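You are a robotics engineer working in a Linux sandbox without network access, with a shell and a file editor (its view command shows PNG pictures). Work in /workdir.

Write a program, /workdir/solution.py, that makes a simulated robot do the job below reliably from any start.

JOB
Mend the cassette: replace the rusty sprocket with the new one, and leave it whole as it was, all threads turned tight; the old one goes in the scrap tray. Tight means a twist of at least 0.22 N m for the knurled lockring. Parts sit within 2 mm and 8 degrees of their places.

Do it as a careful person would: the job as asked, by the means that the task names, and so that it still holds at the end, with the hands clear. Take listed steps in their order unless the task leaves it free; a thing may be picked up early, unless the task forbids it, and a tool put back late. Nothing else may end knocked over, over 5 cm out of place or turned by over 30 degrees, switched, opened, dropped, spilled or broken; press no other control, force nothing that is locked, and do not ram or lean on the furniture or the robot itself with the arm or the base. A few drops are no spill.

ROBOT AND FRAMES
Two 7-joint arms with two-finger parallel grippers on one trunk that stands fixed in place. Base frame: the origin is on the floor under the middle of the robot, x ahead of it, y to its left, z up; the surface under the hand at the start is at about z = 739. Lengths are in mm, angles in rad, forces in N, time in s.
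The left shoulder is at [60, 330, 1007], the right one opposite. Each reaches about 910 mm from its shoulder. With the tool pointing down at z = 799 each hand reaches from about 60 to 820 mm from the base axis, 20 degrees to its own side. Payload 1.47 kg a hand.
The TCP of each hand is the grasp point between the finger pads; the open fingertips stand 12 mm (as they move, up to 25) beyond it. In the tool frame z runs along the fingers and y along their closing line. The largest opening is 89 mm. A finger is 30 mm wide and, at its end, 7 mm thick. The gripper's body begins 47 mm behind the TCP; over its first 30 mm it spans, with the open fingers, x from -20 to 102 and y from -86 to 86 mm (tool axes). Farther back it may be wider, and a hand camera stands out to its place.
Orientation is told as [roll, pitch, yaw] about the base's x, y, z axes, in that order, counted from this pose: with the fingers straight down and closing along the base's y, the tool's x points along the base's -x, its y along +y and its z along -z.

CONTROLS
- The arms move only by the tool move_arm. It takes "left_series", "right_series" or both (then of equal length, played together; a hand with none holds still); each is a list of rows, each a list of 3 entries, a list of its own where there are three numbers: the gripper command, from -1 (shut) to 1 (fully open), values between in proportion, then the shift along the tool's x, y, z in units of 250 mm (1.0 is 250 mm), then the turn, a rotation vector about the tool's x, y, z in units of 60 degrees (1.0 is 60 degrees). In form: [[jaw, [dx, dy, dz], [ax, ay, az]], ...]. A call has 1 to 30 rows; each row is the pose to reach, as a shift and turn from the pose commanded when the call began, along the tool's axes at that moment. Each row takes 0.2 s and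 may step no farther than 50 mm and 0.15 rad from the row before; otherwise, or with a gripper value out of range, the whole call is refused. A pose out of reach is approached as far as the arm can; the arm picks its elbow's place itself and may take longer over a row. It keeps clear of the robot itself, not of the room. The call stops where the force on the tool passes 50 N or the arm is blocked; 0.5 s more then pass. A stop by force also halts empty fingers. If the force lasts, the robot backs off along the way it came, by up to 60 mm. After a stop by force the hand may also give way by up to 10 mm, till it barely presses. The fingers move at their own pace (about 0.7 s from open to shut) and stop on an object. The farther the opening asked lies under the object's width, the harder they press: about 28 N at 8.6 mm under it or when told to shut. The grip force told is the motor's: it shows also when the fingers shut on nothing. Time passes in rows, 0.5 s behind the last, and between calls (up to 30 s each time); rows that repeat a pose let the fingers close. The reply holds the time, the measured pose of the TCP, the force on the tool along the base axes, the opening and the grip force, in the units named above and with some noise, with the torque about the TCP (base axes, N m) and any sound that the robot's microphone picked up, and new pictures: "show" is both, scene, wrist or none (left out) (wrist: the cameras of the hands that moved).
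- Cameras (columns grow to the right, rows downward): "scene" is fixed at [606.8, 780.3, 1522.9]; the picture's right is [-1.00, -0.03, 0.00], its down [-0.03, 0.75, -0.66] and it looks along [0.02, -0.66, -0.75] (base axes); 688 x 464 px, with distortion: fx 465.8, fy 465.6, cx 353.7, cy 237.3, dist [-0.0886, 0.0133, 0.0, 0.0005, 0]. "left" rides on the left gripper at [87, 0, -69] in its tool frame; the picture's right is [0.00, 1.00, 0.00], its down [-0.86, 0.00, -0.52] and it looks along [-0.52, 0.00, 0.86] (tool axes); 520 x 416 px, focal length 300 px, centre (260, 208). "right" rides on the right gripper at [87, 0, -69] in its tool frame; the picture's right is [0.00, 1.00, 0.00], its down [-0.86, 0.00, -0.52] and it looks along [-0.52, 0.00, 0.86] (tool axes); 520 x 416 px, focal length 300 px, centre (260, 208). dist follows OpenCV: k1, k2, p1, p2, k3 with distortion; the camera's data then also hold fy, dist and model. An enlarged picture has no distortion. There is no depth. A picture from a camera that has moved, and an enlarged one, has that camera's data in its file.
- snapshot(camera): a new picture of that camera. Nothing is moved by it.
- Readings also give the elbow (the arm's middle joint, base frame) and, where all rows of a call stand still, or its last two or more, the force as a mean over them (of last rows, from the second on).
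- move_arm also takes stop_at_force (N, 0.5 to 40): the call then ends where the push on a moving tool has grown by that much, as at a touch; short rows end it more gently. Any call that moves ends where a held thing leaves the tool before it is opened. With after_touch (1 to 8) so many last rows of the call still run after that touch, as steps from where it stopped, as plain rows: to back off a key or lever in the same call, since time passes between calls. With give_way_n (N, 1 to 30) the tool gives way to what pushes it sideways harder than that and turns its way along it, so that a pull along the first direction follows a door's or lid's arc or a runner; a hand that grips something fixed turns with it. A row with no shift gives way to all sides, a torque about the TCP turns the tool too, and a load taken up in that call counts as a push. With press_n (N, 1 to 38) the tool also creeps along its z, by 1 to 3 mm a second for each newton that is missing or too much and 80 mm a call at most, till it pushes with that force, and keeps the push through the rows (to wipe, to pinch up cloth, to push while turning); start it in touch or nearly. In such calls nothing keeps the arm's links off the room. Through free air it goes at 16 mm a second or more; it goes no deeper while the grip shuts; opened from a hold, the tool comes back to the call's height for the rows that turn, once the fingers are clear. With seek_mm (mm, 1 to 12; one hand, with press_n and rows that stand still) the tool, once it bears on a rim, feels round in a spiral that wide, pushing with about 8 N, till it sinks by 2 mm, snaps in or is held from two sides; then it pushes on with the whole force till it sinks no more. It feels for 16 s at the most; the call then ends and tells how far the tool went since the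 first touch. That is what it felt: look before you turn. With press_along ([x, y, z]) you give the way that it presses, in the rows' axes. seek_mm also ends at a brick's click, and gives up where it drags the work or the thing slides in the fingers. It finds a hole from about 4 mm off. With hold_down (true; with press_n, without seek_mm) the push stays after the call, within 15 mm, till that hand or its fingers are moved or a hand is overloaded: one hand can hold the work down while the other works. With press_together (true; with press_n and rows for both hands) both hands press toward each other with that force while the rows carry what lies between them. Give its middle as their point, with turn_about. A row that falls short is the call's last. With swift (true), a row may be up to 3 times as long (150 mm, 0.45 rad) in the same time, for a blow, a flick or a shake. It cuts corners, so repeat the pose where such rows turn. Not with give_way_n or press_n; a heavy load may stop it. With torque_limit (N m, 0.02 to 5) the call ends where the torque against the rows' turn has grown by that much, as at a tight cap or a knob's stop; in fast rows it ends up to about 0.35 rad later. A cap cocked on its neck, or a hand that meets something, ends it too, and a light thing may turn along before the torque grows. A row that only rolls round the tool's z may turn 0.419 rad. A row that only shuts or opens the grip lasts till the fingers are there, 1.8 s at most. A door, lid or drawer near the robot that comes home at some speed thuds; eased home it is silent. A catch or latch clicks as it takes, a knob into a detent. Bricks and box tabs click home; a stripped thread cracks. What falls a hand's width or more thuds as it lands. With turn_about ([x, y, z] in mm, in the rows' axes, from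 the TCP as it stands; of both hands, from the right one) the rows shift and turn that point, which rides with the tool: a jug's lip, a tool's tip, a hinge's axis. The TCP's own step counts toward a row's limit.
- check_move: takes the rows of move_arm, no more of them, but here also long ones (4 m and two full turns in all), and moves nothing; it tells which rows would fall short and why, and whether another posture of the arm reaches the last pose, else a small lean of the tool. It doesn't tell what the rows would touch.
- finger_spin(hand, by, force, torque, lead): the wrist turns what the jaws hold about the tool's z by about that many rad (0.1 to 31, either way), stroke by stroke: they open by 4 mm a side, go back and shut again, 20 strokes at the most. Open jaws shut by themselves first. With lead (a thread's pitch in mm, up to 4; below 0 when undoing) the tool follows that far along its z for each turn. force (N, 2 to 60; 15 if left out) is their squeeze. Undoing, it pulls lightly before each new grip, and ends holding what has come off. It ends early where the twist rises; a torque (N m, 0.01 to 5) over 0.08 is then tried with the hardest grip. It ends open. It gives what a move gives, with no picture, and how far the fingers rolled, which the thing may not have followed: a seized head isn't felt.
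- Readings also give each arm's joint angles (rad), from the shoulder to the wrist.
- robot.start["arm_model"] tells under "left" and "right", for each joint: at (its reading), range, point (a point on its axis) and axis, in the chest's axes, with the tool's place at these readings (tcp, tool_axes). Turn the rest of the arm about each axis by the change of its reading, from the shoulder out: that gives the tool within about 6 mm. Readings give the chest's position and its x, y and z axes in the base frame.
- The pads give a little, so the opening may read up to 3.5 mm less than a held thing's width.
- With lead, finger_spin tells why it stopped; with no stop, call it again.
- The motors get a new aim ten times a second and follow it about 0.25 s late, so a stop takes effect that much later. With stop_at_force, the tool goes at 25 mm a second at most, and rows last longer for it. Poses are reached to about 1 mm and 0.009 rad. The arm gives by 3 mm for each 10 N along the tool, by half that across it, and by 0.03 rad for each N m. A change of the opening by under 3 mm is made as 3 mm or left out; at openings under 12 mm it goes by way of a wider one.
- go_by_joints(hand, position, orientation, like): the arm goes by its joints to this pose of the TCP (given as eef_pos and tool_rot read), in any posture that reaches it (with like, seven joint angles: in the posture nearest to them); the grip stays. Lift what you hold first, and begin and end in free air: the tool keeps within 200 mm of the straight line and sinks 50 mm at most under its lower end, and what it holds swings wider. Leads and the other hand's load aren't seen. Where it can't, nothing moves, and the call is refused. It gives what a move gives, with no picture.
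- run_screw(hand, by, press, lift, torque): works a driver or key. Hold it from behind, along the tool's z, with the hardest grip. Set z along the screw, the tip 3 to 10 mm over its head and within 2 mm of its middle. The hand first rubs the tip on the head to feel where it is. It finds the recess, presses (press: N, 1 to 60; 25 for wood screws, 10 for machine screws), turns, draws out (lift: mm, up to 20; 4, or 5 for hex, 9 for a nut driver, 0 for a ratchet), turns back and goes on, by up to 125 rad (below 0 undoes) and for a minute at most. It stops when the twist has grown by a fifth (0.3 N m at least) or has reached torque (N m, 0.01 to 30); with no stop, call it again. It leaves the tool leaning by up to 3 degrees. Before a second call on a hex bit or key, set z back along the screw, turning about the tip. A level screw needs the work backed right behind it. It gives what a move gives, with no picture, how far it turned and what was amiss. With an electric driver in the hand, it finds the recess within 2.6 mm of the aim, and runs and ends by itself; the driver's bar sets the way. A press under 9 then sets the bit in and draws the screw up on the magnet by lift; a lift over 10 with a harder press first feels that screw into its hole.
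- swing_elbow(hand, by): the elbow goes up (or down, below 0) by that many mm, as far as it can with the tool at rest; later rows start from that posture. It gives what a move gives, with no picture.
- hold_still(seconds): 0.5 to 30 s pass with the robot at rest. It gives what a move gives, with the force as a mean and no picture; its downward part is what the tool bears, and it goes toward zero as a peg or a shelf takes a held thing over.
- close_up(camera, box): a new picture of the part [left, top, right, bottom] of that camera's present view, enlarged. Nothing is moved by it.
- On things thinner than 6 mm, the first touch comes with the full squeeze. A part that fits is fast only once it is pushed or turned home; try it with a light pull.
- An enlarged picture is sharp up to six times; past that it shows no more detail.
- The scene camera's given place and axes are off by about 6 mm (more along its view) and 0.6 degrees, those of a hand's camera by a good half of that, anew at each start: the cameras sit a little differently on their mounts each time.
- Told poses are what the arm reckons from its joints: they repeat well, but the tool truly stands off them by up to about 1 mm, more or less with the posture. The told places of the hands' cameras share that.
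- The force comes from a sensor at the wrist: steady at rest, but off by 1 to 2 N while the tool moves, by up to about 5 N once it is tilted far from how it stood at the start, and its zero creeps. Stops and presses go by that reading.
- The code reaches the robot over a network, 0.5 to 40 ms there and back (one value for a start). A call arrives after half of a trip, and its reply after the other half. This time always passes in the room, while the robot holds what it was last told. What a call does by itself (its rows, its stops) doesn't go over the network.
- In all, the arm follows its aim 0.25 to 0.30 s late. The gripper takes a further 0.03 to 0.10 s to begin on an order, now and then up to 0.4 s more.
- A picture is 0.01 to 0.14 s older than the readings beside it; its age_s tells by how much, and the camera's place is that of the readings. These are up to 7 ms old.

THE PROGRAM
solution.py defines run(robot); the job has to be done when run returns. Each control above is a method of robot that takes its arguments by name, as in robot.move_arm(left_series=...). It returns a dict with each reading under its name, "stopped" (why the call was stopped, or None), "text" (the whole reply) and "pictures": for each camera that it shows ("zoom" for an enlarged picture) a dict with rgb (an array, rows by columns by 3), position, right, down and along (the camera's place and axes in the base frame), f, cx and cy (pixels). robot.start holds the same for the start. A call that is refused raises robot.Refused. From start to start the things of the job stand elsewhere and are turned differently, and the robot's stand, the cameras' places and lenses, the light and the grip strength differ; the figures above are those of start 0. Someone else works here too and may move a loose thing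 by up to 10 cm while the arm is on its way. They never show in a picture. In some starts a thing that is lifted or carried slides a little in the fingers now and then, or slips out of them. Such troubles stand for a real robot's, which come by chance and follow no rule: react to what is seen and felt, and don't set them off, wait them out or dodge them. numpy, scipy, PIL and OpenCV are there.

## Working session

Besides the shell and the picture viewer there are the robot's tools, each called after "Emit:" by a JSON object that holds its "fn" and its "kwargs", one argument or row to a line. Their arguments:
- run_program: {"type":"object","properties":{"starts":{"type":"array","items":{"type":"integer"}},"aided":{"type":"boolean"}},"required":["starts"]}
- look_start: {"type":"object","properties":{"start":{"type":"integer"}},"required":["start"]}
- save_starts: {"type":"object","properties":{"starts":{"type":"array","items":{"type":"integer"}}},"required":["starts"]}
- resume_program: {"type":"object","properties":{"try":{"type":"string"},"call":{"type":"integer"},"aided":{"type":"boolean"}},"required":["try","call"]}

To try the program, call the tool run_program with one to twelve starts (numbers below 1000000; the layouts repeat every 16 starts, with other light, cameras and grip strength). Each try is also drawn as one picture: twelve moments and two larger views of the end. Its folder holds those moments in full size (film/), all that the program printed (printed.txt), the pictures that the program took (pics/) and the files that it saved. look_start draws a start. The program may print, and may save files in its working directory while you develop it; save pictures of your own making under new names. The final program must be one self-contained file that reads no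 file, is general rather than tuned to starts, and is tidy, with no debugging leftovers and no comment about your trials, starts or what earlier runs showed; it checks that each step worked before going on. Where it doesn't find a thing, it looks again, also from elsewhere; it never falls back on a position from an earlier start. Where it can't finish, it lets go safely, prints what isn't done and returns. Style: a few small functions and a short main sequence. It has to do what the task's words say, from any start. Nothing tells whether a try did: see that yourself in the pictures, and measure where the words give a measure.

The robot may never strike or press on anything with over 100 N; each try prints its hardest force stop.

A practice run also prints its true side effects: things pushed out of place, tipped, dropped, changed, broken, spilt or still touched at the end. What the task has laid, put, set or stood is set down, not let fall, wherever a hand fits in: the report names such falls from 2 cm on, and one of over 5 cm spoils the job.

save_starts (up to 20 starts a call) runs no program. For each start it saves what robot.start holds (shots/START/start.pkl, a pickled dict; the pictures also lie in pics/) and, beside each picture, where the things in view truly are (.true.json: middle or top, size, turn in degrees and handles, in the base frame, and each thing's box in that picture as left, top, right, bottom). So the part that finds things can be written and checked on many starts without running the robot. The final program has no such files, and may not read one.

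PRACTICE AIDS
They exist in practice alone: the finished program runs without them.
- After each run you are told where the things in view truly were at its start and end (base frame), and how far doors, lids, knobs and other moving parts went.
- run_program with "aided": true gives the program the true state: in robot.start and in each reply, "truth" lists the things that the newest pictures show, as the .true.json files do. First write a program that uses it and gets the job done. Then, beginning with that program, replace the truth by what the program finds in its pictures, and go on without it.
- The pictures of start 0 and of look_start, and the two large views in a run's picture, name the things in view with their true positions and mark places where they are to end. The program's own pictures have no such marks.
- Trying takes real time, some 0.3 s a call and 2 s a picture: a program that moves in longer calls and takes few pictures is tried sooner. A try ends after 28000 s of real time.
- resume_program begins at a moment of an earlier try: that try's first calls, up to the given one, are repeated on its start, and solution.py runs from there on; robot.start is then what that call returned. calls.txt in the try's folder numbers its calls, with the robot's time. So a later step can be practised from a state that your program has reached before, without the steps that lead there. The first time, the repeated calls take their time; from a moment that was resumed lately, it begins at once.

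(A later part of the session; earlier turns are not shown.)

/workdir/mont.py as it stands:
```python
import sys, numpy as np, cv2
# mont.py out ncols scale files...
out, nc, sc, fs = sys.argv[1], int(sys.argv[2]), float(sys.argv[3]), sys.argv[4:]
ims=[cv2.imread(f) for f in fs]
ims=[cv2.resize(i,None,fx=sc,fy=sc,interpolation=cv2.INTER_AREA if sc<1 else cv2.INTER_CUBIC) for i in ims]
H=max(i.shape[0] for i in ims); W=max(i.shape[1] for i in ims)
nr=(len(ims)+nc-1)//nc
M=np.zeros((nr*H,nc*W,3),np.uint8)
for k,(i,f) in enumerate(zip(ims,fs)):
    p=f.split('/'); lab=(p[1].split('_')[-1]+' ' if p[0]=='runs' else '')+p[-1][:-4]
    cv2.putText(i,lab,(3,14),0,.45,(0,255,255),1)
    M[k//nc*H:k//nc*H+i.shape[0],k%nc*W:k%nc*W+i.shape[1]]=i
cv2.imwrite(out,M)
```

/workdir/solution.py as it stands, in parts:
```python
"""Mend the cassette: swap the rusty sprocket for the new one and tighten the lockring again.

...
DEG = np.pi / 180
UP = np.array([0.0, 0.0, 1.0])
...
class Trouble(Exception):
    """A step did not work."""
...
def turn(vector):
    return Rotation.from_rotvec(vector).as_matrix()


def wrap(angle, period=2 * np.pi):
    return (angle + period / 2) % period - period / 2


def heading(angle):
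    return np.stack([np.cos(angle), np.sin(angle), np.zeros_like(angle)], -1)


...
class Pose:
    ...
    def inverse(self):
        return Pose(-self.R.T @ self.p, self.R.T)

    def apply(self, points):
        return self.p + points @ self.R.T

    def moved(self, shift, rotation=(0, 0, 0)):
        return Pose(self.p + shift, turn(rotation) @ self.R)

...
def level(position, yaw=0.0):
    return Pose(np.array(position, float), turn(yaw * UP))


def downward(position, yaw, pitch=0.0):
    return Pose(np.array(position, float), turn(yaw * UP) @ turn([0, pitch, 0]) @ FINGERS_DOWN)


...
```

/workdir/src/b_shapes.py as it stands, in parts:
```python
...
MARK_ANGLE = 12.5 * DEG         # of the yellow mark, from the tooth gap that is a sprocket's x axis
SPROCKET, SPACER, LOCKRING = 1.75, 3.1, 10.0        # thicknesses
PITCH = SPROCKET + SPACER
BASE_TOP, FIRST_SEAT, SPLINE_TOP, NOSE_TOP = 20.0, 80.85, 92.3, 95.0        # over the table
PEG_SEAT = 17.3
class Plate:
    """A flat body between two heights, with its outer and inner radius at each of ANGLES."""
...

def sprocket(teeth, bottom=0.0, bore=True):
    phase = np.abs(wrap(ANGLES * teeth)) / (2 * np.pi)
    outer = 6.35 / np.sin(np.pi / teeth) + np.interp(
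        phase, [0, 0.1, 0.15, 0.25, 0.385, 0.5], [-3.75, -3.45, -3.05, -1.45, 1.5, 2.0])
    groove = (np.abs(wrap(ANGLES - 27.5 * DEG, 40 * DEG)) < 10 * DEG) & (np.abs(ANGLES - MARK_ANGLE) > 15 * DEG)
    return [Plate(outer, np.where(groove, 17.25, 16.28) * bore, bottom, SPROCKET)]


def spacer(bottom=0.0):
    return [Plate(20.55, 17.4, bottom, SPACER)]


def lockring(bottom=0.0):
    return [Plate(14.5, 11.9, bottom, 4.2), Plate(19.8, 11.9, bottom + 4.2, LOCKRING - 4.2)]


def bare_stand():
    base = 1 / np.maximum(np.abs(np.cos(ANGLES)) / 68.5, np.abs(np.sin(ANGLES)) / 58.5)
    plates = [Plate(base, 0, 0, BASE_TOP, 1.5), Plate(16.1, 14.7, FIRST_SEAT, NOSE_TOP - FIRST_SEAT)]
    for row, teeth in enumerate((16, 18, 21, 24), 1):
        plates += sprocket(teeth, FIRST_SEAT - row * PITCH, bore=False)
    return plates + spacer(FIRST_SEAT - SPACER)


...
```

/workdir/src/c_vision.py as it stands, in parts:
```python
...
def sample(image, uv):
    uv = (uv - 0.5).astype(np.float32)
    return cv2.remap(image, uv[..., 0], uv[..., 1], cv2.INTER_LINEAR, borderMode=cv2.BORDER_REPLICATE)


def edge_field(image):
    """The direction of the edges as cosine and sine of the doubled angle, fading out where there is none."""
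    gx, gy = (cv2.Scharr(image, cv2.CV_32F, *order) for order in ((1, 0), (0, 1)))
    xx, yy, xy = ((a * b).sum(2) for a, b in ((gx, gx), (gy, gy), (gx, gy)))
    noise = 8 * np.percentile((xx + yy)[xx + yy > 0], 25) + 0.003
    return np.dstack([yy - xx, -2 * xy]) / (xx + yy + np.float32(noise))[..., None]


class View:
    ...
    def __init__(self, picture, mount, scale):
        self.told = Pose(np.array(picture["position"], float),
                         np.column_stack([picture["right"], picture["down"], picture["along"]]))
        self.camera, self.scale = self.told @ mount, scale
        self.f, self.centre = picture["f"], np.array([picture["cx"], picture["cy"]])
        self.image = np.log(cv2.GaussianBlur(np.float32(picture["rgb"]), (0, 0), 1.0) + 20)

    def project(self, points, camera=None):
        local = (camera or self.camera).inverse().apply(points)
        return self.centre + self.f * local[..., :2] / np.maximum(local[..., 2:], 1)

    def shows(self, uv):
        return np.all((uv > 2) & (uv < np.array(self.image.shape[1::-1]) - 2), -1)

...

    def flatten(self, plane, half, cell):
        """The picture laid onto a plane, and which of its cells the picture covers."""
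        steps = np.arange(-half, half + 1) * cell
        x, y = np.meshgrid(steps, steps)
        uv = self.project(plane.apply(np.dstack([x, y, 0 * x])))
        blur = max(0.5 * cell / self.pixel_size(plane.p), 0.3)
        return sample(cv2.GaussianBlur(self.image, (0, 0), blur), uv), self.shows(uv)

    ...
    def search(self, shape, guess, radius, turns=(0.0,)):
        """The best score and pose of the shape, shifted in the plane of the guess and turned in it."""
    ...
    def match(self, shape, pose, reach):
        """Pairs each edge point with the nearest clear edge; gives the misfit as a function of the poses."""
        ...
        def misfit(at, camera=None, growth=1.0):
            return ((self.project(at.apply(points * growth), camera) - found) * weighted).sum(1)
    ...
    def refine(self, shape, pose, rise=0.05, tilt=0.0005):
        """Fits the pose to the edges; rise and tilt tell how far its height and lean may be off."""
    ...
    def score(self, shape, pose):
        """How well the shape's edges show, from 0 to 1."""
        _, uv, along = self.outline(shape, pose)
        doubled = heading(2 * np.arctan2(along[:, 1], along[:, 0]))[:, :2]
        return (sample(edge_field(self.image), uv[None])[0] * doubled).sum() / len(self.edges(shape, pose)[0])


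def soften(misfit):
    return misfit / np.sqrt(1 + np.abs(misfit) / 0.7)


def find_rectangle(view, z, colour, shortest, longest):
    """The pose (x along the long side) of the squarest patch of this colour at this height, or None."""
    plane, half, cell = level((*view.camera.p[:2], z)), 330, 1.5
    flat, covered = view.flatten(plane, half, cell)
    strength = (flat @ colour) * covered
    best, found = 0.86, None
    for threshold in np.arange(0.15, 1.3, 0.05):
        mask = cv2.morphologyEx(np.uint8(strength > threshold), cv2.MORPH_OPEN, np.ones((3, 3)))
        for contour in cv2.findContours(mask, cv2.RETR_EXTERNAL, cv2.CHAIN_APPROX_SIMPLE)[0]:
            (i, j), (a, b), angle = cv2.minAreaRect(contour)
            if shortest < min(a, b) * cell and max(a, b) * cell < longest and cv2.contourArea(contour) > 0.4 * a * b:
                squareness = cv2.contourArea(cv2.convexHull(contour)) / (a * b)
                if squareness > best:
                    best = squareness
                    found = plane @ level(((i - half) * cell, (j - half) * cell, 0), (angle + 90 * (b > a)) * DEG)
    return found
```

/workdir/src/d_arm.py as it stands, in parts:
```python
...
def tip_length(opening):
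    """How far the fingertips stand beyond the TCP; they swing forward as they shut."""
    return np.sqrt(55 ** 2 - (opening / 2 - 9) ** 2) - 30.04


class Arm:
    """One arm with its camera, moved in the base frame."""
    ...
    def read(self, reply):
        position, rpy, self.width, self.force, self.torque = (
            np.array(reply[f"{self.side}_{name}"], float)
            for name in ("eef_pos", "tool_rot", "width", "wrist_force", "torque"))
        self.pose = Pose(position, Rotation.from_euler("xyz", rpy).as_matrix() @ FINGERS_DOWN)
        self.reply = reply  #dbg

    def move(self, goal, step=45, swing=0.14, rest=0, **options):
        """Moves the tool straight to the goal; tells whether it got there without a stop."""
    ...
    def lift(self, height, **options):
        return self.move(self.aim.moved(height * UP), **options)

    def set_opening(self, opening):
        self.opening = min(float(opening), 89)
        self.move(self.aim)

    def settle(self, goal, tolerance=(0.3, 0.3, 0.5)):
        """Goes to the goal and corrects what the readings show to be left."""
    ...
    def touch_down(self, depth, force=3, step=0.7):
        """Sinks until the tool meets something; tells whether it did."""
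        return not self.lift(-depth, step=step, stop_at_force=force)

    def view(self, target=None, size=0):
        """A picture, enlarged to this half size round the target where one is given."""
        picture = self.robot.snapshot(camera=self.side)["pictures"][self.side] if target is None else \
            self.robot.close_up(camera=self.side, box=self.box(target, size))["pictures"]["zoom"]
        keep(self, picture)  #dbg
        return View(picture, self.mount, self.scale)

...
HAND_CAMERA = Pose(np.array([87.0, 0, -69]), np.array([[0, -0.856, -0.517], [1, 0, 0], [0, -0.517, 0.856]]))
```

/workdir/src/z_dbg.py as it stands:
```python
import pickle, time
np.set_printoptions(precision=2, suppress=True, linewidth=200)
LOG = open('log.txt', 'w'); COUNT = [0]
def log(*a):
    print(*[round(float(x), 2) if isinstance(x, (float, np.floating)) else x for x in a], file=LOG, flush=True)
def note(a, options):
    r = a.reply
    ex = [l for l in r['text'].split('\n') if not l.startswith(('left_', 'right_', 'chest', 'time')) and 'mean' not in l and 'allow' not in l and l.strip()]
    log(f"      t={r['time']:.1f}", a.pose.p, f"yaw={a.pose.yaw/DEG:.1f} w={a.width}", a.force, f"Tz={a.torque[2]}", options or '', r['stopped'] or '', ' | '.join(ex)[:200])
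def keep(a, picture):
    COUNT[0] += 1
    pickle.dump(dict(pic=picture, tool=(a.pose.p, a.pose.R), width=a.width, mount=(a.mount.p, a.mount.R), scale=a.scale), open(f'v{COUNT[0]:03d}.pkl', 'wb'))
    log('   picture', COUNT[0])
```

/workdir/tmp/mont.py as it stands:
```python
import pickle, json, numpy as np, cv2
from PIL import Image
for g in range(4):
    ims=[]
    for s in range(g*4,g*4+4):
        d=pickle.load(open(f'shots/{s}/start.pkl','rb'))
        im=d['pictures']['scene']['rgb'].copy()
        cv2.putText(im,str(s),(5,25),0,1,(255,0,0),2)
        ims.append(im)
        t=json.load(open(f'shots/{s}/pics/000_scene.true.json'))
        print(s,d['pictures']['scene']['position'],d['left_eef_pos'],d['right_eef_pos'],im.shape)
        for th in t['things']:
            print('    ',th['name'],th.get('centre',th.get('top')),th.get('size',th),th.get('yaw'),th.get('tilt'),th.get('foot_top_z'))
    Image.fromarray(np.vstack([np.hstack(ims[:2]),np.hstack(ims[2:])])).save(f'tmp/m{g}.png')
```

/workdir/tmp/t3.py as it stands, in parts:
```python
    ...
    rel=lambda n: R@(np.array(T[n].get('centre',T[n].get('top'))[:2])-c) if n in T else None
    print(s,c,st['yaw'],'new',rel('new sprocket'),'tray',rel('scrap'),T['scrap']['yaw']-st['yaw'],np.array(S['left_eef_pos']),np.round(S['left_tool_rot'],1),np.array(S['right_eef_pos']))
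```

```bash
cd /workdir && python3 - <<'EOF'
import re
s=open('src/b_shapes.py').read()
s=s.replace('''def sprocket(teeth, bottom=0.0, bore=True):''','''def sprocket(teeth, bottom=0.0):''')
s=s.replace('''np.where(groove, 17.25, 16.28) * bore, bottom, SPROCKET)]''','''np.where(groove, 17.25, 16.28) * (bottom == 0), bottom, SPROCKET)]''')
s=s.replace('''[Plate(20.55, 17.4, bottom, SPACER)]''','''[Plate(20.55, 17.4 * (bottom == 0), bottom, SPACER)]''')
s=s.replace(''', bore=False)''',''')''')
open('src/b_shapes.py','w').write(s)
s=open('src/c_vision.py').read()
s=s[:s.index('def find_rectangle')]+'''def find_rectangle(view, z, colour):
    """The pose of the squarest hand-sized patch of this colour that shows whole at this height, or None."""
    plane, half, cell = level((*view.camera.p[:2], z)), 330, 1.5
    flat, covered = view.flatten(plane, half, cell)
    inner = cv2.erode(np.uint8(covered), np.ones((5, 5)))
    best, found = 0.85, None
    for threshold in np.arange(0.1, 1.3, 0.05):
        mask = cv2.morphologyEx(np.uint8(covered & (flat @ colour > threshold)), cv2.MORPH_OPEN, np.ones((3, 3)))
        for contour in cv2.findContours(mask, cv2.RETR_EXTERNAL, cv2.CHAIN_APPROX_SIMPLE)[0]:
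            (i, j), (a, b), angle = cv2.minAreaRect(contour)
            if (95 < min(a, b) * cell and max(a, b) * cell < 175 and cv2.contourArea(contour) > 0.3 * a * b
                    and inner[contour[..., 1], contour[..., 0]].all()):
                squareness = cv2.contourArea(cv2.convexHull(contour)) / (a * b)
                if squareness > best:
                    best = squareness
                    found = plane @ level(((i - half) * cell, (j - half) * cell, 0), (angle + 90 * (b > a)) * DEG)
    log('rectangle', best, found and found.p)  #dbg
    return found


def find_free_spot(view, wish, stand):
    """The place nearest to the wished one where the table is bare and the hand clears the stand."""
    half, cell = 130, 2.0
    flat, covered = view.flatten(level(wish), half, cell)
    rough = cv2.morphologyEx(cv2.GaussianBlur(flat, (0, 0), 0.7), cv2.MORPH_GRADIENT, np.ones((3, 3))).max(2) > 0.16
    room = cell * cv2.distanceTransform(np.uint8(covered & ~rough), cv2.DIST_L2, 5)
    y, x = np.mgrid[-half:half + 1, -half:half + 1] * cell
    room = np.minimum(room, np.hypot(wish[0] + x - stand[0], wish[1] + y - stand[1]) - 100)
    best = np.argmax(10 * np.minimum(room, 65) - np.hypot(x, y))
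    log('spot', x.flat[best], y.flat[best], room.flat[best])  #dbg
    return wish + (x.flat[best], y.flat[best], 0)


def turn_to_mark(view, pose, teeth):
    """The sprocket's pose turned by whole teeth to agree with its yellow mark; None if no mark shows."""
    angles = np.arange(teeth) * 2 * np.pi / teeth
    patch = [heading(angles + MARK_ANGLE + side * DEG) * radius + SPROCKET * UP
             for side in (-5, 0, 5) for radius in (18.0, 18.8, 19.5)]
    colours = sample(view.image, view.project(pose.apply(np.array(patch) * view.scale))).mean(0)
    yellow = colours @ [0.5, 0.5, -1]
    log('   mark', np.sort(yellow - np.median(yellow))[-2:], yellow.argmax())  #dbg
    return pose @ level((0, 0, 0), angles[yellow.argmax()]) if yellow.max() > np.median(yellow) + 0.15 else None


'''
open('src/c_vision.py','w').write(s)
s=open('src/d_arm.py').read()
s=s.replace('''    def view(self''','''    def feel_height(self, depth):
        """The height at which the fingertips bear on something."""
        if not self.touch_down(depth):
            raise Trouble("the fingers met nothing where a surface should be")
        self.lift(-1.2, rest=2)
        log('felt', self.pose.p[2] - tip_length(self.width), self.force)  #dbg
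        return self.pose.p[2] - tip_length(self.width)

    def view(self''')
open('src/d_arm.py','w').write(s)
EOF
cat > src/e_job.py <<'EOF'
# ---------------------------------------------------------------- the job

BLUE, RED = np.array([-0.3, -0.7, 1.0]), np.array([1.0, -1.0, 0.0])
WORK_YAW = 90 * DEG             # the wrist turns freely to both sides from here
GRIP_STEP = 22.5 * DEG          # parts sit squarely between the pads at these steps from their x axis
LOOKOUTS = [(x, y) for x in (650, 450) for y in (-100, 100, 300, 500)]
CLEAR_SCORE = 0.3


@dataclass
class Part:
    name: str
    shape: object               # gives its plates for a height of its underside
    width: float                # between the pads
    thickness: float
    reach: float                # of the fingertips below its underside, in a grip
    teeth: int = 0
    pose: Pose = None           # of the middle of its underside, where it was last known to be

    def turns(self, span, step):
        return np.arange(-span, span + 0.1, step) * DEG if self.teeth else (0.0,)


def sprocket_part(name, teeth):
    return Part(name, lambda bottom=0.0: sprocket(teeth, bottom), 2.1 + 4.05 * teeth, SPROCKET, 2.1, teeth)


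def spacer_part(name):
    return Part(name, spacer, 40.3, SPACER, -0.2)


class Job:
    def __init__(self, robot):
        self.other_arm, self.arm = Arm(robot, "right"), Arm(robot, "left")
        self.rusty, self.new = sprocket_part("rusty sprocket", 14), sprocket_part("new sprocket", 14)
        self.lockring = Part("lockring", lockring, 39.3, LOCKRING, -4.5)
        self.stack = [self.rusty, spacer_part("lower spacer"), sprocket_part("13 tooth sprocket", 13),
                      spacer_part("upper spacer"), sprocket_part("12 tooth sprocket", 12), self.lockring]
        self.stand = level((650, 150, 739))
        self.held = None        # the pose of the carried part in the tool's frame

    # ------------------------------------------------------------ looking

    def height(self, nominal):
        return self.stand.p[2] + nominal * self.arm.scale

    def seat_height(self, row):
        return FIRST_SEAT + sum(part.thickness for part in self.stack[:row]) - 3.0 * (row == 5)

    def seat(self, row):
        return self.stand @ level(self.seat_height(row) * self.arm.scale * UP)

    def cassette(self):
        return bare_stand() + [plate for row, part in enumerate(self.stack)
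                               for plate in part.shape(self.seat_height(row))]

    def travel(self, goal):
        """Takes the tool to the goal over the top of everything."""
        arm, clear = self.arm, self.height(100) + 50
        if np.linalg.norm((goal.p - arm.aim.p)[:2]) > 30:
            for way in (arm.aim, goal):
                if way.p[2] < clear - 5:
                    arm.move(way.moved((clear - way.p[2]) * UP))
        arm.move(goal, rest=3)

    def look_down(self, spot, height=330):
        """A picture from straight above the spot."""
        tool = downward((0, 0, 0), WORK_YAW, 24 * DEG)
        self.travel(within_reach(tool.moved((*spot[:2], self.height(0) + height) - tool.apply(HAND_CAMERA.p))))
        return self.arm.view()

    def lookouts(self, near):
        """Pictures of the table, the nearest to this place first."""
        for spot in [near] + sorted(LOOKOUTS, key=lambda spot: np.linalg.norm(spot - near[:2])):
            yield self.look_down(spot)

    def find_stand(self):
        shape = self.cassette()
        turns = np.add.outer([0, 90, 180, 270], [-3, 0, 3]).ravel() * DEG
        for view in self.lookouts(self.stand.p):
            base = find_rectangle(view, self.height(BASE_TOP), BLUE)
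            if base:
                view = self.arm.view(base.p + 40 * UP, 110)
                _, pose = best(view.search(shape, level((*base.p[:2], self.height(0) + rise), base.yaw), 25, turns)
                               for rise in range(-30, 21, 10))
                pose = view.refine(shape, pose, rise=20)
                log('find_stand', _, view.score(shape, pose), pose.p, pose.yaw / DEG)  #dbg
                if view.score(shape, pose) > CLEAR_SCORE:
                    return pose
        raise Trouble("the stand is nowhere to be seen")

    def sight_stand(self, yaw, rises=(0,)):
        """Hovers over the hub and fits the cassette to a picture; gives that picture."""
        shape = self.cassette()
        for _ in range(4):
            self.travel(within_reach(downward((*self.stand.p[:2], self.height(NOSE_TOP) + 65), yaw)))
            view = self.arm.view(self.stand.p + 70 * UP, 58)
            _, pose = best(view.search(shape, self.stand.moved(rise * UP), 20) for rise in rises)
            pose = view.refine(shape, pose, rise=0.05 + np.ptp(rises))
            log('stand', _, view.score(shape, pose), pose.p, pose.yaw / DEG)  #dbg
            if view.score(shape, pose) < 0.2:
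                pose = self.find_stand()
                self.stand = level((*pose.p[:2], self.stand.p[2]), pose.yaw)
            else:
                self.stand = level(pose.p, pose.yaw)
                return view
        raise Trouble("the cassette does not show clearly")

    def calibrate(self, shots):
        """Finds how the camera sits on the hand from pictures taken while the wrist turned over the hub."""
        def posed(x):
            return self.stand.moved((x[0], x[1], 0), x[2] * DEG * UP), Pose(x[3:6], turn(x[6:] * DEG))

        def misfits(x):
            stand, mount = posed(x)
            return np.concatenate([soften(misfit(stand, view.told @ mount, self.arm.scale)) for view, misfit in shots]
                                  + [100 * HAND_CAMERA.R[2:] @ x[6:]])
        x = least_squares(misfits, np.zeros(9)).x
        log('calibrated', x, np.abs(misfits(x)).mean(), self.arm.scale * 100)  #dbg
        self.stand, self.arm.mount = posed(x)

    def survey(self):
        arm = self.arm
        self.other_arm.move(Pose(np.array([300.0, -400, 1100]), self.other_arm.aim.R))
        table, self.stand = self.stand.p[2], self.find_stand()
        self.stand.p[2] = table
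        spot = self.free_spot()
        arm.opening = 44
        self.travel(downward(spot + 50 * UP, WORK_YAW))
        table = self.stand.p[2] = arm.feel_height(50)
        arm.lift(10)
        arm.opening, shots = 89, []
        for yaw in (10, 130, 250, 90):
            view = self.sight_stand(yaw * DEG, range(-16, 13, 4))
            shots.append((view, view.match(self.cassette(), self.stand, 0.5)))
            seen, self.stand.p[2] = self.stand.p[2], table
        arm.scale = (view.camera.p[2] - table) / (view.camera.p[2] - seen)
        self.calibrate(shots)
        arm.opening = 45 * arm.scale
        arm.settle(downward((*self.stand.p[:2], self.height(NOSE_TOP) + 34), WORK_YAW), (0.5, 0.5, 2))
        scale = (arm.feel_height(20) - table) / (FIRST_SEAT + 2 * PITCH + SPROCKET)
        arm.lift(12)
        if abs(scale - arm.scale) > 0.045:
            raise Trouble("the cassette's height is not as it looks")
        arm.scale = scale
        self.calibrate(shots)

    def free_spot(self):
        wish = self.stand.p - 175 * heading(np.arctan2(self.stand.p[1], self.stand.p[0]))
        return find_free_spot(self.look_down(wish), wish, self.stand.p)

    def sight(self, part):
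        """Hovers over where a loose part is thought to be and measures its pose; tells whether it is there."""
        shape = part.shape()
        for _ in range(3):
            self.travel(within_reach(self.grip_pose(part).moved(45 * UP)))
            view, before = self.arm.view(part.pose.p, 42), self.grip_pose(part)
            _, pose = best(view.search(shape, part.pose.moved(rise * UP), 25, part.turns(14, 2)) for rise in (-4, 0, 4))
            pose = view.refine(shape, pose, rise=5)
            log('sight', part.name, _, view.score(shape, pose), pose.p, pose.p - part.pose.p, pose.yaw / DEG)  #dbg
            if view.score(shape, pose) < CLEAR_SCORE:
                return False
            part.pose = part.teeth and turn_to_mark(view, pose, part.teeth) or pose
            change = before.inverse() @ self.grip_pose(part)
            if np.linalg.norm(change.p) < 15 and abs(change.yaw) < 25 * DEG:
                break
        return True

    def find(self, part):
        if part.pose and self.sight(part):
            return
        for view in self.lookouts(part.pose.p if part.pose else self.stand.apply(np.array([-300.0, 0, 0]))):
            score, part.pose = best(view.search(part.shape(), level((*view.camera.p[:2], self.height(z))), 190,
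                                                part.turns(14, 4)) for z in (0, PEG_SEAT))
            log('scan', score, part.pose.p)  #dbg
            if score > CLEAR_SCORE and self.sight(part):
                return
        raise Trouble(f"the {part.name} is nowhere to be seen")

    def measure_held(self, part):
        """Measures how the part lies between the fingers now."""
        arm, shape = self.arm, part.shape()
        self.check_grip(part)
        guess = arm.pose @ self.held
        view = arm.view(guess.p, 0.5 * part.width + 3)
        _, pose = view.search(shape, guess, 12, part.turns(6, 2))
        pose = view.refine(shape, pose, rise=2, tilt=0.05)
        new = arm.pose.inverse() @ pose  #dbg
        log('held', part.name, _, view.score(shape, pose), new.p, new.p - self.held.p, Rotation.from_matrix(new.R @ self.held.R.T).as_rotvec() / DEG)  #dbg
        self.held = arm.pose.inverse() @ pose

    # ------------------------------------------------------------ handling

    def grip_pose(self, part):
        """The grip that keeps the wrist nearest to its middle both here and on the hub."""
        yaw = WORK_YAW + wrap(part.pose.yaw - self.stand.yaw) / 2
        yaw += wrap(part.pose.yaw - yaw, GRIP_STEP)
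        return downward(part.pose.p + (tip_length(part.width * self.arm.scale) - part.reach * self.arm.scale) * UP, yaw)

    def check_grip(self, part):
        if abs(self.arm.width - part.width * self.arm.scale) > 2.5:
            raise Trouble(f"the {part.name} is not in the fingers")

    def grasp(self, part):
        arm, grip = self.arm, self.grip_pose(part)
        arm.opening = part.width * arm.scale + 6
        arm.settle(grip.moved((part.thickness + part.reach + 3) * UP), (0.5, 0.5, 1.5))
        if part.shape is spacer:
            floor = arm.feel_height(12)
            log('floor', floor - part.pose.p[2])  #dbg
            part.pose.p[2] = floor
            grip = self.grip_pose(part)
        elif arm.touch_down(arm.pose.p[2] - grip.p[2], step=2):
            raise Trouble(f"the fingers do not get round the {part.name}")
        arm.settle(grip, (0.5, 0.5, 0.4))
        arm.set_opening(0)
        self.check_grip(part)
        self.held = arm.pose.inverse() @ part.pose
        self.held.p[1] = 0
        log('grasped', part.name, float(arm.width) / arm.scale, self.held.p)  #dbg

    def take_off(self):
        """Lifts the topmost part off the hub."""
        arm, part = self.arm, self.stack[-1]
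        part.pose = self.stand
        self.sight_stand(self.grip_pose(part).yaw)
        part.pose = self.seat(len(self.stack) - 1)
        self.grasp(part)
        if part is self.lockring:
            self.unscrew()
        if not arm.lift(self.height(NOSE_TOP) + 5 - (arm.pose @ self.held).p[2], step=2, stop_at_force=10):
            raise Trouble(f"the {part.name} is stuck on the hub")
        self.stack.pop()
        return part

    def set_down(self, part, target):
        arm = self.arm
        self.travel(target.moved(45 * UP) @ self.held.inverse())
        self.measure_held(part)
        arm.settle(target.moved(4 * UP) @ self.held.inverse(), (0.6, 0.6, 1.5))
        arm.touch_down(10)
        self.release(part)

    def release(self, part):
        arm = self.arm
        part.pose = arm.pose @ self.held
        part.pose, self.held = level(part.pose.p, part.pose.yaw), None
        log('released', part.name, part.pose.p, part.pose.p[2] - self.stand.p[2])  #dbg
        arm.set_opening(arm.width + 9)
        arm.lift(20)

    def park(self, part, support=None):
        """Sets the part on the mat, or on a ring so that the fingers can get under its edge again."""
        spot = support.pose.p + support.thickness * self.arm.scale * UP if support else self.spot
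        self.set_down(part, level(spot, self.stand.yaw))

    def find_tray(self, near):
        for view in self.lookouts(near):
            tray = find_rectangle(view, self.height(28), RED)
            if tray:
                return tray
        raise Trouble("the scrap tray is nowhere to be seen")

    def scrap(self, part, tray):
        arm = self.arm
        floor = np.array([*tray.p[:2], self.height(4)])
        outward = np.arctan2(*(floor - SHOULDER)[1::-1])
        for lean in np.arange(0, 46, 3) * DEG:
            tool = downward((0, 0, 0), outward + np.pi, lean)
            tool = tool.moved(floor - tool.apply(self.held.p))
            if overreach(tool.moved(70 * UP)) < -5:
                break
        log('lean', lean / DEG)  #dbg
        self.travel(tool.moved(65 * UP))
        arm.touch_down(45, step=3)
        arm.touch_down(30)
        self.release(part)

    def mount(self, part):
        """Slides the held part down the hub onto the stack."""
        arm, row = self.arm, len(self.stack)
        for attempt in range(4):
            self.sight_stand((self.stand @ self.held.inverse()).yaw)
            self.measure_held(part)
            seat = self.seat(row)
            above = seat.moved((self.height(NOSE_TOP) + 2 - seat.p[2]) * UP)
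            arm.settle(above @ self.held.inverse(), (0.3, 0.3, 1))
            for wiggle in (0, 0.7, 1.2, 1.8):
                if wiggle:
                    middle = arm.aim
                    for angle in np.arange(7):
                        arm.move(middle.moved(wiggle * heading(angle) - 1.5 * UP, 2 * wiggle * (-1) ** angle * DEG * UP), swing=0.02)
                    arm.move(middle.moved(-1.0 * UP))
                arm.touch_down((arm.pose @ self.held).p[2] - seat.p[2] + 3, force=4)
                gap = (arm.pose @ self.held).p[2] - seat.p[2]
                log('gap', part.name, attempt, wiggle, gap, (arm.pose @ self.held).p - seat.p, wrap((arm.pose @ self.held).yaw - seat.yaw) / DEG)  #dbg
                if gap < (3.8 if part is self.lockring else 0.8):
                    self.stack.append(part)
                    return
        raise Trouble(f"the {part.name} does not go onto the hub")

    def regrip_lockring(self, yaw, rise):
        arm = self.arm
        arm.set_opening(self.lockring.width * arm.scale + 8)
        self.lockring.pose = self.seat(5).moved(rise * UP)
        grip = downward(self.grip_pose(self.lockring).p, yaw)
        arm.move(Pose(arm.aim.p, turn(wrap(yaw - arm.aim.yaw) * UP) @ arm.aim.R), swing=0.14)
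        arm.settle(grip, (0.4, 0.4, 0.6))
        arm.set_opening(0)
        self.check_grip(self.lockring)
        self.held = arm.pose.inverse() @ self.lockring.pose

    def unscrew(self):
        arm, stroke = self.arm, 7 * GRIP_STEP
        for count in range(14):
            self.regrip_lockring(12 * DEG, min(count * stroke / (2 * np.pi), 3))
            arm.move(arm.aim.moved(stroke / (2 * np.pi) * UP, stroke * UP))
            start = arm.aim
            if arm.lift(6, step=1.5, stop_at_force=4):
                self.check_grip(self.lockring)
                self.held = Pose(self.held.p, (self.grip_pose(self.lockring).inverse() @ self.stand).R)
                log('unscrewed', count)  #dbg
                return
            arm.lift(-1.5)
        raise Trouble("the lockring does not come off")

    def tighten(self):
        arm, stroke = self.arm, 7 * GRIP_STEP
        arm.move(arm.aim.moved(-0.2 * UP, (12 * DEG - arm.aim.yaw) * UP), swing=0.1, torque_limit=0.15)
        for count in range(14):
            self.regrip_lockring(12 * DEG + stroke, max(2.5 - count * stroke / (2 * np.pi), 0))
            if not arm.move(arm.aim.moved(-stroke / (2 * np.pi) * UP, -stroke * UP), swing=0.1, torque_limit=0.15):
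                break
        self.regrip_lockring(WORK_YAW + wrap(arm.pose.yaw - WORK_YAW, GRIP_STEP), 0)
        for _ in range(20):
            arm.move(arm.aim.moved(0, -3.5 * DEG * UP), swing=0.03, rest=2)
            if arm.torque[2] > 0.31:
                break
        log('tight', count, _, arm.torque)  #dbg
        self.release(self.lockring)
        arm.set_opening(26 * arm.scale)
        log('ring top', (arm.feel_height(25) - self.stand.p[2]) / arm.scale)  #dbg
        arm.lift(40)

    def mend(self):
        self.survey()
        tray = self.find_tray(self.stand.apply(np.array([200.0, 0, 0])))
        parked = []
        while len(self.stack) > 1:
            if not self.stack[-1].teeth:
                self.spot = self.free_spot()
            part = self.take_off()
            self.park(part, parked[-1] if part.teeth else None)
            parked.append(part)
        self.scrap(self.take_off(), tray)
        for part in [self.new] + parked[::-1]:
            self.arm.opening = 89
            self.find(part)
            self.grasp(part)
            self.arm.lift(8, step=2)
            self.mount(part)
            if part is not self.lockring:
                self.release(part)
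        self.tighten()


SHOULDER = np.array([60.0, 330, 1007])


def overreach(tool):
    """By how much the wrist would have to be farther from the shoulder than the arm is long."""
    x, y, z = tool.apply(-247 * UP) - SHOULDER
    return np.hypot(np.hypot(x, y) - 76 * abs(tool.R[2, 2]), z) - 646


def within_reach(tool):
    while overreach(tool) > 0:
        tool = tool.moved(-2 * heading(np.arctan2(*(tool.p - SHOULDER)[1::-1])))
    return tool


def best(results):
    return max(results, key=lambda result: result[0])


def run(robot):
    job = Job(robot)
    try:
        job.mend()
        print("done")
    except Trouble as trouble:
        print("Not finished:", trouble)
EOF
cat > build.py <<'EOF'
import sys,glob
src=''.join(open(f).read() for f in sorted(glob.glob('/workdir/src/[a-h]_*.py')))
if 'final' in sys.argv: src=''.join(l for l in src.splitlines(True) if not l.rstrip().endswith('#dbg'))
else: src+='\n\n'+open('/workdir/src/z_dbg.py').read()+''.join('\n'+open(f).read() for f in sys.argv[1:])
compile(src,'solution.py','exec'); open('/workdir/solution.py','w').write(src); print(len(src.splitlines()),'lines')
EOF
python3 build.py
```

```text
798 lines
```

Emit:
{"fn": "run_program", "kwargs": {
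  "starts": [0,5],
  "aided": true
}}

```text
start 0: the program ran to its end; ended at 30 s after 21 calls; force stops 0; side effects: none; picture: runs/016_start0/film.png
truly, at the start (base frame, mm): riveted sprocket cluster middle [734.0, 104.0, 805.0], turned -101.0 degrees; sixteen tooth sprocket middle [734.0, 104.0, 813.0], turned -101.0 degrees; new sprocket middle [759.0, 444.0, 756.0], turned -51.0 degrees; thirteen tooth sprocket middle [734.0, 104.0, 822.0], turned -101.0 degrees; twelve tooth sprocket middle [734.0, 104.0, 827.0], turned -101.0 degrees; knurled lockring middle [734.0, 104.0, 831.0], turned -54.0 degrees; rusty sprocket middle [734.0, 104.0, 817.0], turned -101.0 degrees; scrap top [658.0, -85.0, 743.0], turned -103.0 degrees; scrap tray middle [658.0, -85.0, 754.0], turned -103.0 degrees
truly, at the end (base frame, mm): riveted sprocket cluster middle [734.0, 104.0, 805.0], turned -101.0 degrees; sixteen tooth sprocket middle [734.0, 104.0, 813.0], turned -101.0 degrees; new sprocket middle [759.0, 444.0, 756.0], turned -51.0 degrees; thirteen tooth sprocket middle [734.0, 104.0, 822.0], turned -101.0 degrees; twelve tooth sprocket middle [734.0, 104.0, 827.0], turned -101.0 degrees; knurled lockring middle [734.0, 104.0, 831.0], turned -54.0 degrees; rusty sprocket middle [734.0, 104.0, 817.0], turned -101.0 degrees; scrap top [658.0, -85.0, 743.0], turned -103.0 degrees
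Not finished: the stand is nowhere to be seen

start 5: the program ran to its end; ended at 30 s after 21 calls; force stops 0; side effects: none; picture: runs/016_start5/film.png
truly, at the start (base frame, mm): riveted sprocket cluster middle [681.0, 86.0, 811.0], turned -82.0 degrees; sixteen tooth sprocket middle [681.0, 86.0, 820.0], turned -82.0 degrees; new sprocket middle [594.0, 415.0, 761.0], turned -32.0 degrees; thirteen tooth sprocket middle [681.0, 86.0, 829.0], turned -82.0 degrees; spacer ring middle [681.0, 86.0, 832.0], turned -82.0 degrees; twelve tooth sprocket middle [681.0, 86.0, 834.0], turned -82.0 degrees; knurled lockring middle [681.0, 86.0, 838.0], turned -114.0 degrees; rusty sprocket middle [681.0, 86.0, 824.0], turned -82.0 degrees; scrap top [749.0, -67.0, 746.0], turned -79.0 degrees; sprocket board middle [652.0, 329.0, 753.0], turned -82.0 degrees; cassette stand middle [681.0, 86.0, 790.0], turned -82.0 degrees
truly, at the end (base frame, mm): riveted sprocket cluster middle [681.0, 86.0, 811.0], turned -82.0 degrees; sixteen tooth sprocket middle [681.0, 86.0, 820.0], turned -82.0 degrees; new sprocket middle [594.0, 415.0, 761.0], turned -32.0 degrees; thirteen tooth sprocket middle [681.0, 86.0, 829.0], turned -82.0 degrees; spacer ring middle [681.0, 86.0, 832.0], turned -82.0 degrees; twelve tooth sprocket middle [681.0, 86.0, 834.0], turned -82.0 degrees; knurled lockring middle [681.0, 86.0, 838.0], turned -114.0 degrees; rusty sprocket middle [681.0, 86.0, 824.0], turned -82.0 degrees; scrap top [749.0, -67.0, 746.0], turned -79.0 degrees; red towel middle [610.0, 631.0, 759.0], its own corners [[655.0, 579.0, 744.0], [698.0, 662.0, 744.0], [517.0, 646.0, 744.0], [559.0, 490.0, 744.0]], 35% lying open; sprocket board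 middle [652.0, 329.0, 753.0], turned -82.0 degrees
Not finished: the stand is nowhere to be seen
```

```bash
cd /workdir && head -12 runs/016_start5/log.txt | cut -c1-200; python3 mont.py tmp/a.png 4 0.6 $(ls runs/016_start5/pics/*left.png | sed -n 2,5p)
```

```text
      t=4.5 [ 300.9 -399.3 1100.2] yaw=-0.0 w=88.9 [-0.3  0.1 -0.1] Tz=0.0   
      t=8.1 [650.  201.7 970.2] yaw=89.8 w=88.9 [ 0.1 -0.3  0.1] Tz=-0.02   
   picture 1
rectangle 0.85 None
      t=9.7 [649.9 151.2 969.6] yaw=89.8 w=88.9 [-0.1 -0.4  0. ] Tz=0.0   
   picture 2
rectangle 0.85 None
      t=11.9 [650.2 351.3 970.4] yaw=89.8 w=88.9 [ 0.2 -0.2  0. ] Tz=-0.03   
   picture 3
rectangle 0.85 None
      t=14.6 [449.6 151.6 970.2] yaw=90.0 w=88.9 [-0.1 -0.1 -0.2] Tz=0.01   
   picture 4
```

View /workdir/tmp/a.png

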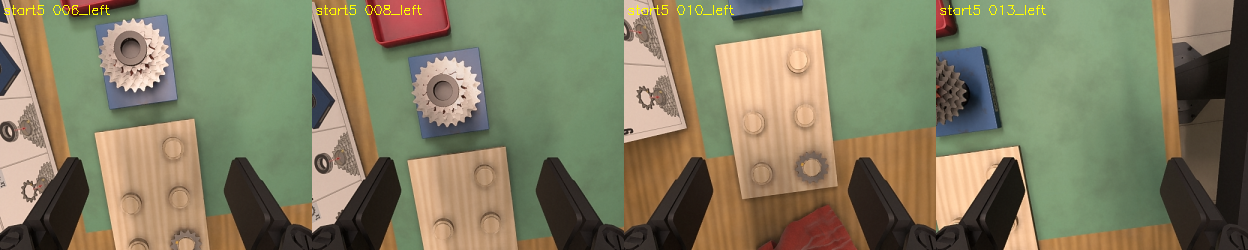

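```bash
cd /workdir && python3 - <<'EOF'
s=open('src/e_job.py').read()
a=s.index('    def find_stand'); b=s.index('    def sight_stand')
s=s[:a]+'''    def find_stand(self):
        """Finds the cassette by its largest sprocket, and then which way round it stands."""
        shape, largest = self.cassette(), sprocket(24, FIRST_SEAT - 4 * PITCH)
        for view in self.lookouts(self.stand.p):
            _, pose = best(view.search(largest, level((*view.camera.p[:2], self.height(rise))), 170,
                                       np.arange(0, 15, 3) * DEG) for rise in range(-30, 21, 10))
            view = self.arm.view(pose.p + 60 * UP, 85)
            _, pose = best(view.search(largest, view.nearer(pose, share), 8) for share in np.arange(-0.04, 0.041, 0.01))
            pose = view.refine(largest, pose, rise=20)
            pose = max((pose @ level((0, 0, 0), tooth * 15 * DEG) for tooth in range(24)),
                       key=lambda turned: view.score(shape, turned))
            log('find_stand', _, np.sort([view.score(shape, pose @ level((0, 0, 0), tooth * 15 * DEG)) for tooth in range(24)])[-3:], pose.p, pose.yaw / DEG)  #dbg
            if view.score(shape, pose) > CLEAR_SCORE:
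                return view.refine(shape, pose, rise=20)
        raise Trouble("the stand is nowhere to be seen")

'''+s[b:]
s=s.replace("BLUE, RED = np.array([-0.3, -0.7, 1.0]), np.array([1.0, -1.0, 0.0])","RED = np.array([1.0, -1.0, 0.0])")
open('src/e_job.py','w').write(s)
s=open('src/c_vision.py').read()
s=s.replace('''    def flatten(self''','''    def nearer(self, pose, share):
        return pose.moved(share * (self.camera.p - pose.p))

    def flatten(self''')
s=s.replace("(0, 0), 1.0) + 20)\n","(0, 0), 1.0) + 20)\n        self.field = edge_field(self.image)\n").replace("sample(edge_field(self.image), uv[None])","sample(self.field, uv[None])")
open('src/c_vision.py','w').write(s)
EOF
python3 build.py
```

```text
803 lines
```

Emit:
{"fn": "run_program", "kwargs": {
  "starts": [0,5],
  "aided": true
}}

```text
start 0: the program ran to its end; ended at 571 s after 375 calls; force stops 0; side effects: wc sprocket is still touched; wc sprocket is still touched; picture: runs/017_start0/film.png
truly, at the start (base frame, mm): riveted sprocket cluster middle [734.0, 104.0, 805.0], turned -101.0 degrees; sixteen tooth sprocket middle [734.0, 104.0, 813.0], turned -101.0 degrees; new sprocket middle [759.0, 444.0, 756.0], turned -51.0 degrees; thirteen tooth sprocket middle [734.0, 104.0, 822.0], turned -101.0 degrees; twelve tooth sprocket middle [734.0, 104.0, 827.0], turned -101.0 degrees; knurled lockring middle [734.0, 104.0, 831.0], turned -54.0 degrees; rusty sprocket middle [734.0, 104.0, 817.0], turned -101.0 degrees; scrap top [658.0, -85.0, 743.0], turned -103.0 degrees; scrap tray middle [658.0, -85.0, 754.0], turned -103.0 degrees
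truly, at the end (base frame, mm): riveted sprocket cluster middle [734.0, 99.0, 805.0], turned -105.0 degrees; sixteen tooth sprocket middle [734.0, 99.0, 813.0], turned -105.0 degrees; new sprocket middle [734.0, 99.0, 820.0], turned -106.0 degrees; spacer ring middle [472.0, 60.0, 740.0], turned -101.0 degrees; thirteen tooth sprocket middle [541.0, -10.0, 743.0], turned -101.0 degrees; twelve tooth sprocket middle [561.0, 79.0, 749.0], turned -101.0 degrees; knurled lockring middle [562.0, 82.0, 744.0], turned 79.0 degrees; rusty sprocket middle [657.0, -83.0, 744.0], turned -35.0 degrees; scrap top [658.0, -85.0, 743.0], turned -103.0 degrees; cassette stand middle [734.0, 99.0, 785.0], turned -105.0 degrees; scrap tray middle [658.0, -85.0, 754.0], turned -103.0 degrees; cassette leaflet middle [959.0, 60.0, 871.0], turned -105.0 degrees; sprocket board middle [783.0, 305.0, 748.0], turned -104.0 degrees
Not finished: the new sprocket does not go onto the hub

start 5: the program ran to its end; ended at 572 s after 398 calls; force stops 0; side effects: wc spacer is still touched; picture: runs/017_start5/film.png
truly, at the start (base frame, mm): riveted sprocket cluster middle [681.0, 86.0, 811.0], turned -82.0 degrees; sixteen tooth sprocket middle [681.0, 86.0, 820.0], turned -82.0 degrees; new sprocket middle [594.0, 415.0, 761.0], turned -32.0 degrees; thirteen tooth sprocket middle [681.0, 86.0, 829.0], turned -82.0 degrees; spacer ring middle [681.0, 86.0, 832.0], turned -82.0 degrees; twelve tooth sprocket middle [681.0, 86.0, 834.0], turned -82.0 degrees; knurled lockring middle [681.0, 86.0, 838.0], turned -114.0 degrees; rusty sprocket middle [681.0, 86.0, 824.0], turned -82.0 degrees; scrap top [749.0, -67.0, 746.0], turned -79.0 degrees; sprocket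 board middle [652.0, 329.0, 753.0], turned -82.0 degrees; cassette stand middle [681.0, 86.0, 790.0], turned -82.0 degrees
truly, at the end (base frame, mm): riveted sprocket cluster middle [681.0, 86.0, 811.0], turned -82.0 degrees; sixteen tooth sprocket middle [681.0, 86.0, 820.0], turned -82.0 degrees; new sprocket middle [681.0, 86.0, 825.0], turned -83.0 degrees; spacer ring middle [681.0, 86.0, 833.0], turned -82.0 degrees; thirteen tooth sprocket middle [513.0, -28.0, 747.0], turned -82.0 degrees; spacer ring middle [513.0, -28.0, 744.0], turned -83.0 degrees; twelve tooth sprocket middle [508.0, 64.0, 753.0], turned -82.0 degrees; knurled lockring middle [507.0, 64.0, 748.0], turned -119.0 degrees; rusty sprocket middle [749.0, -67.0, 747.0], turned -30.0 degrees; scrap top [749.0, -67.0, 746.0], turned -79.0 degrees; cassette stand middle [681.0, 86.0, 790.0], turned -82.0 degrees; scrap tray middle [749.0, -67.0, 757.0], turned -79.0 degrees; sprocket board middle [652.0, 329.0, 753.0], turned -82.0 degrees; cassette leaflet middle [956.0, 160.0, 875.0], turned -78.0 degrees
Not finished: the lower spacer does not go onto the hub
```

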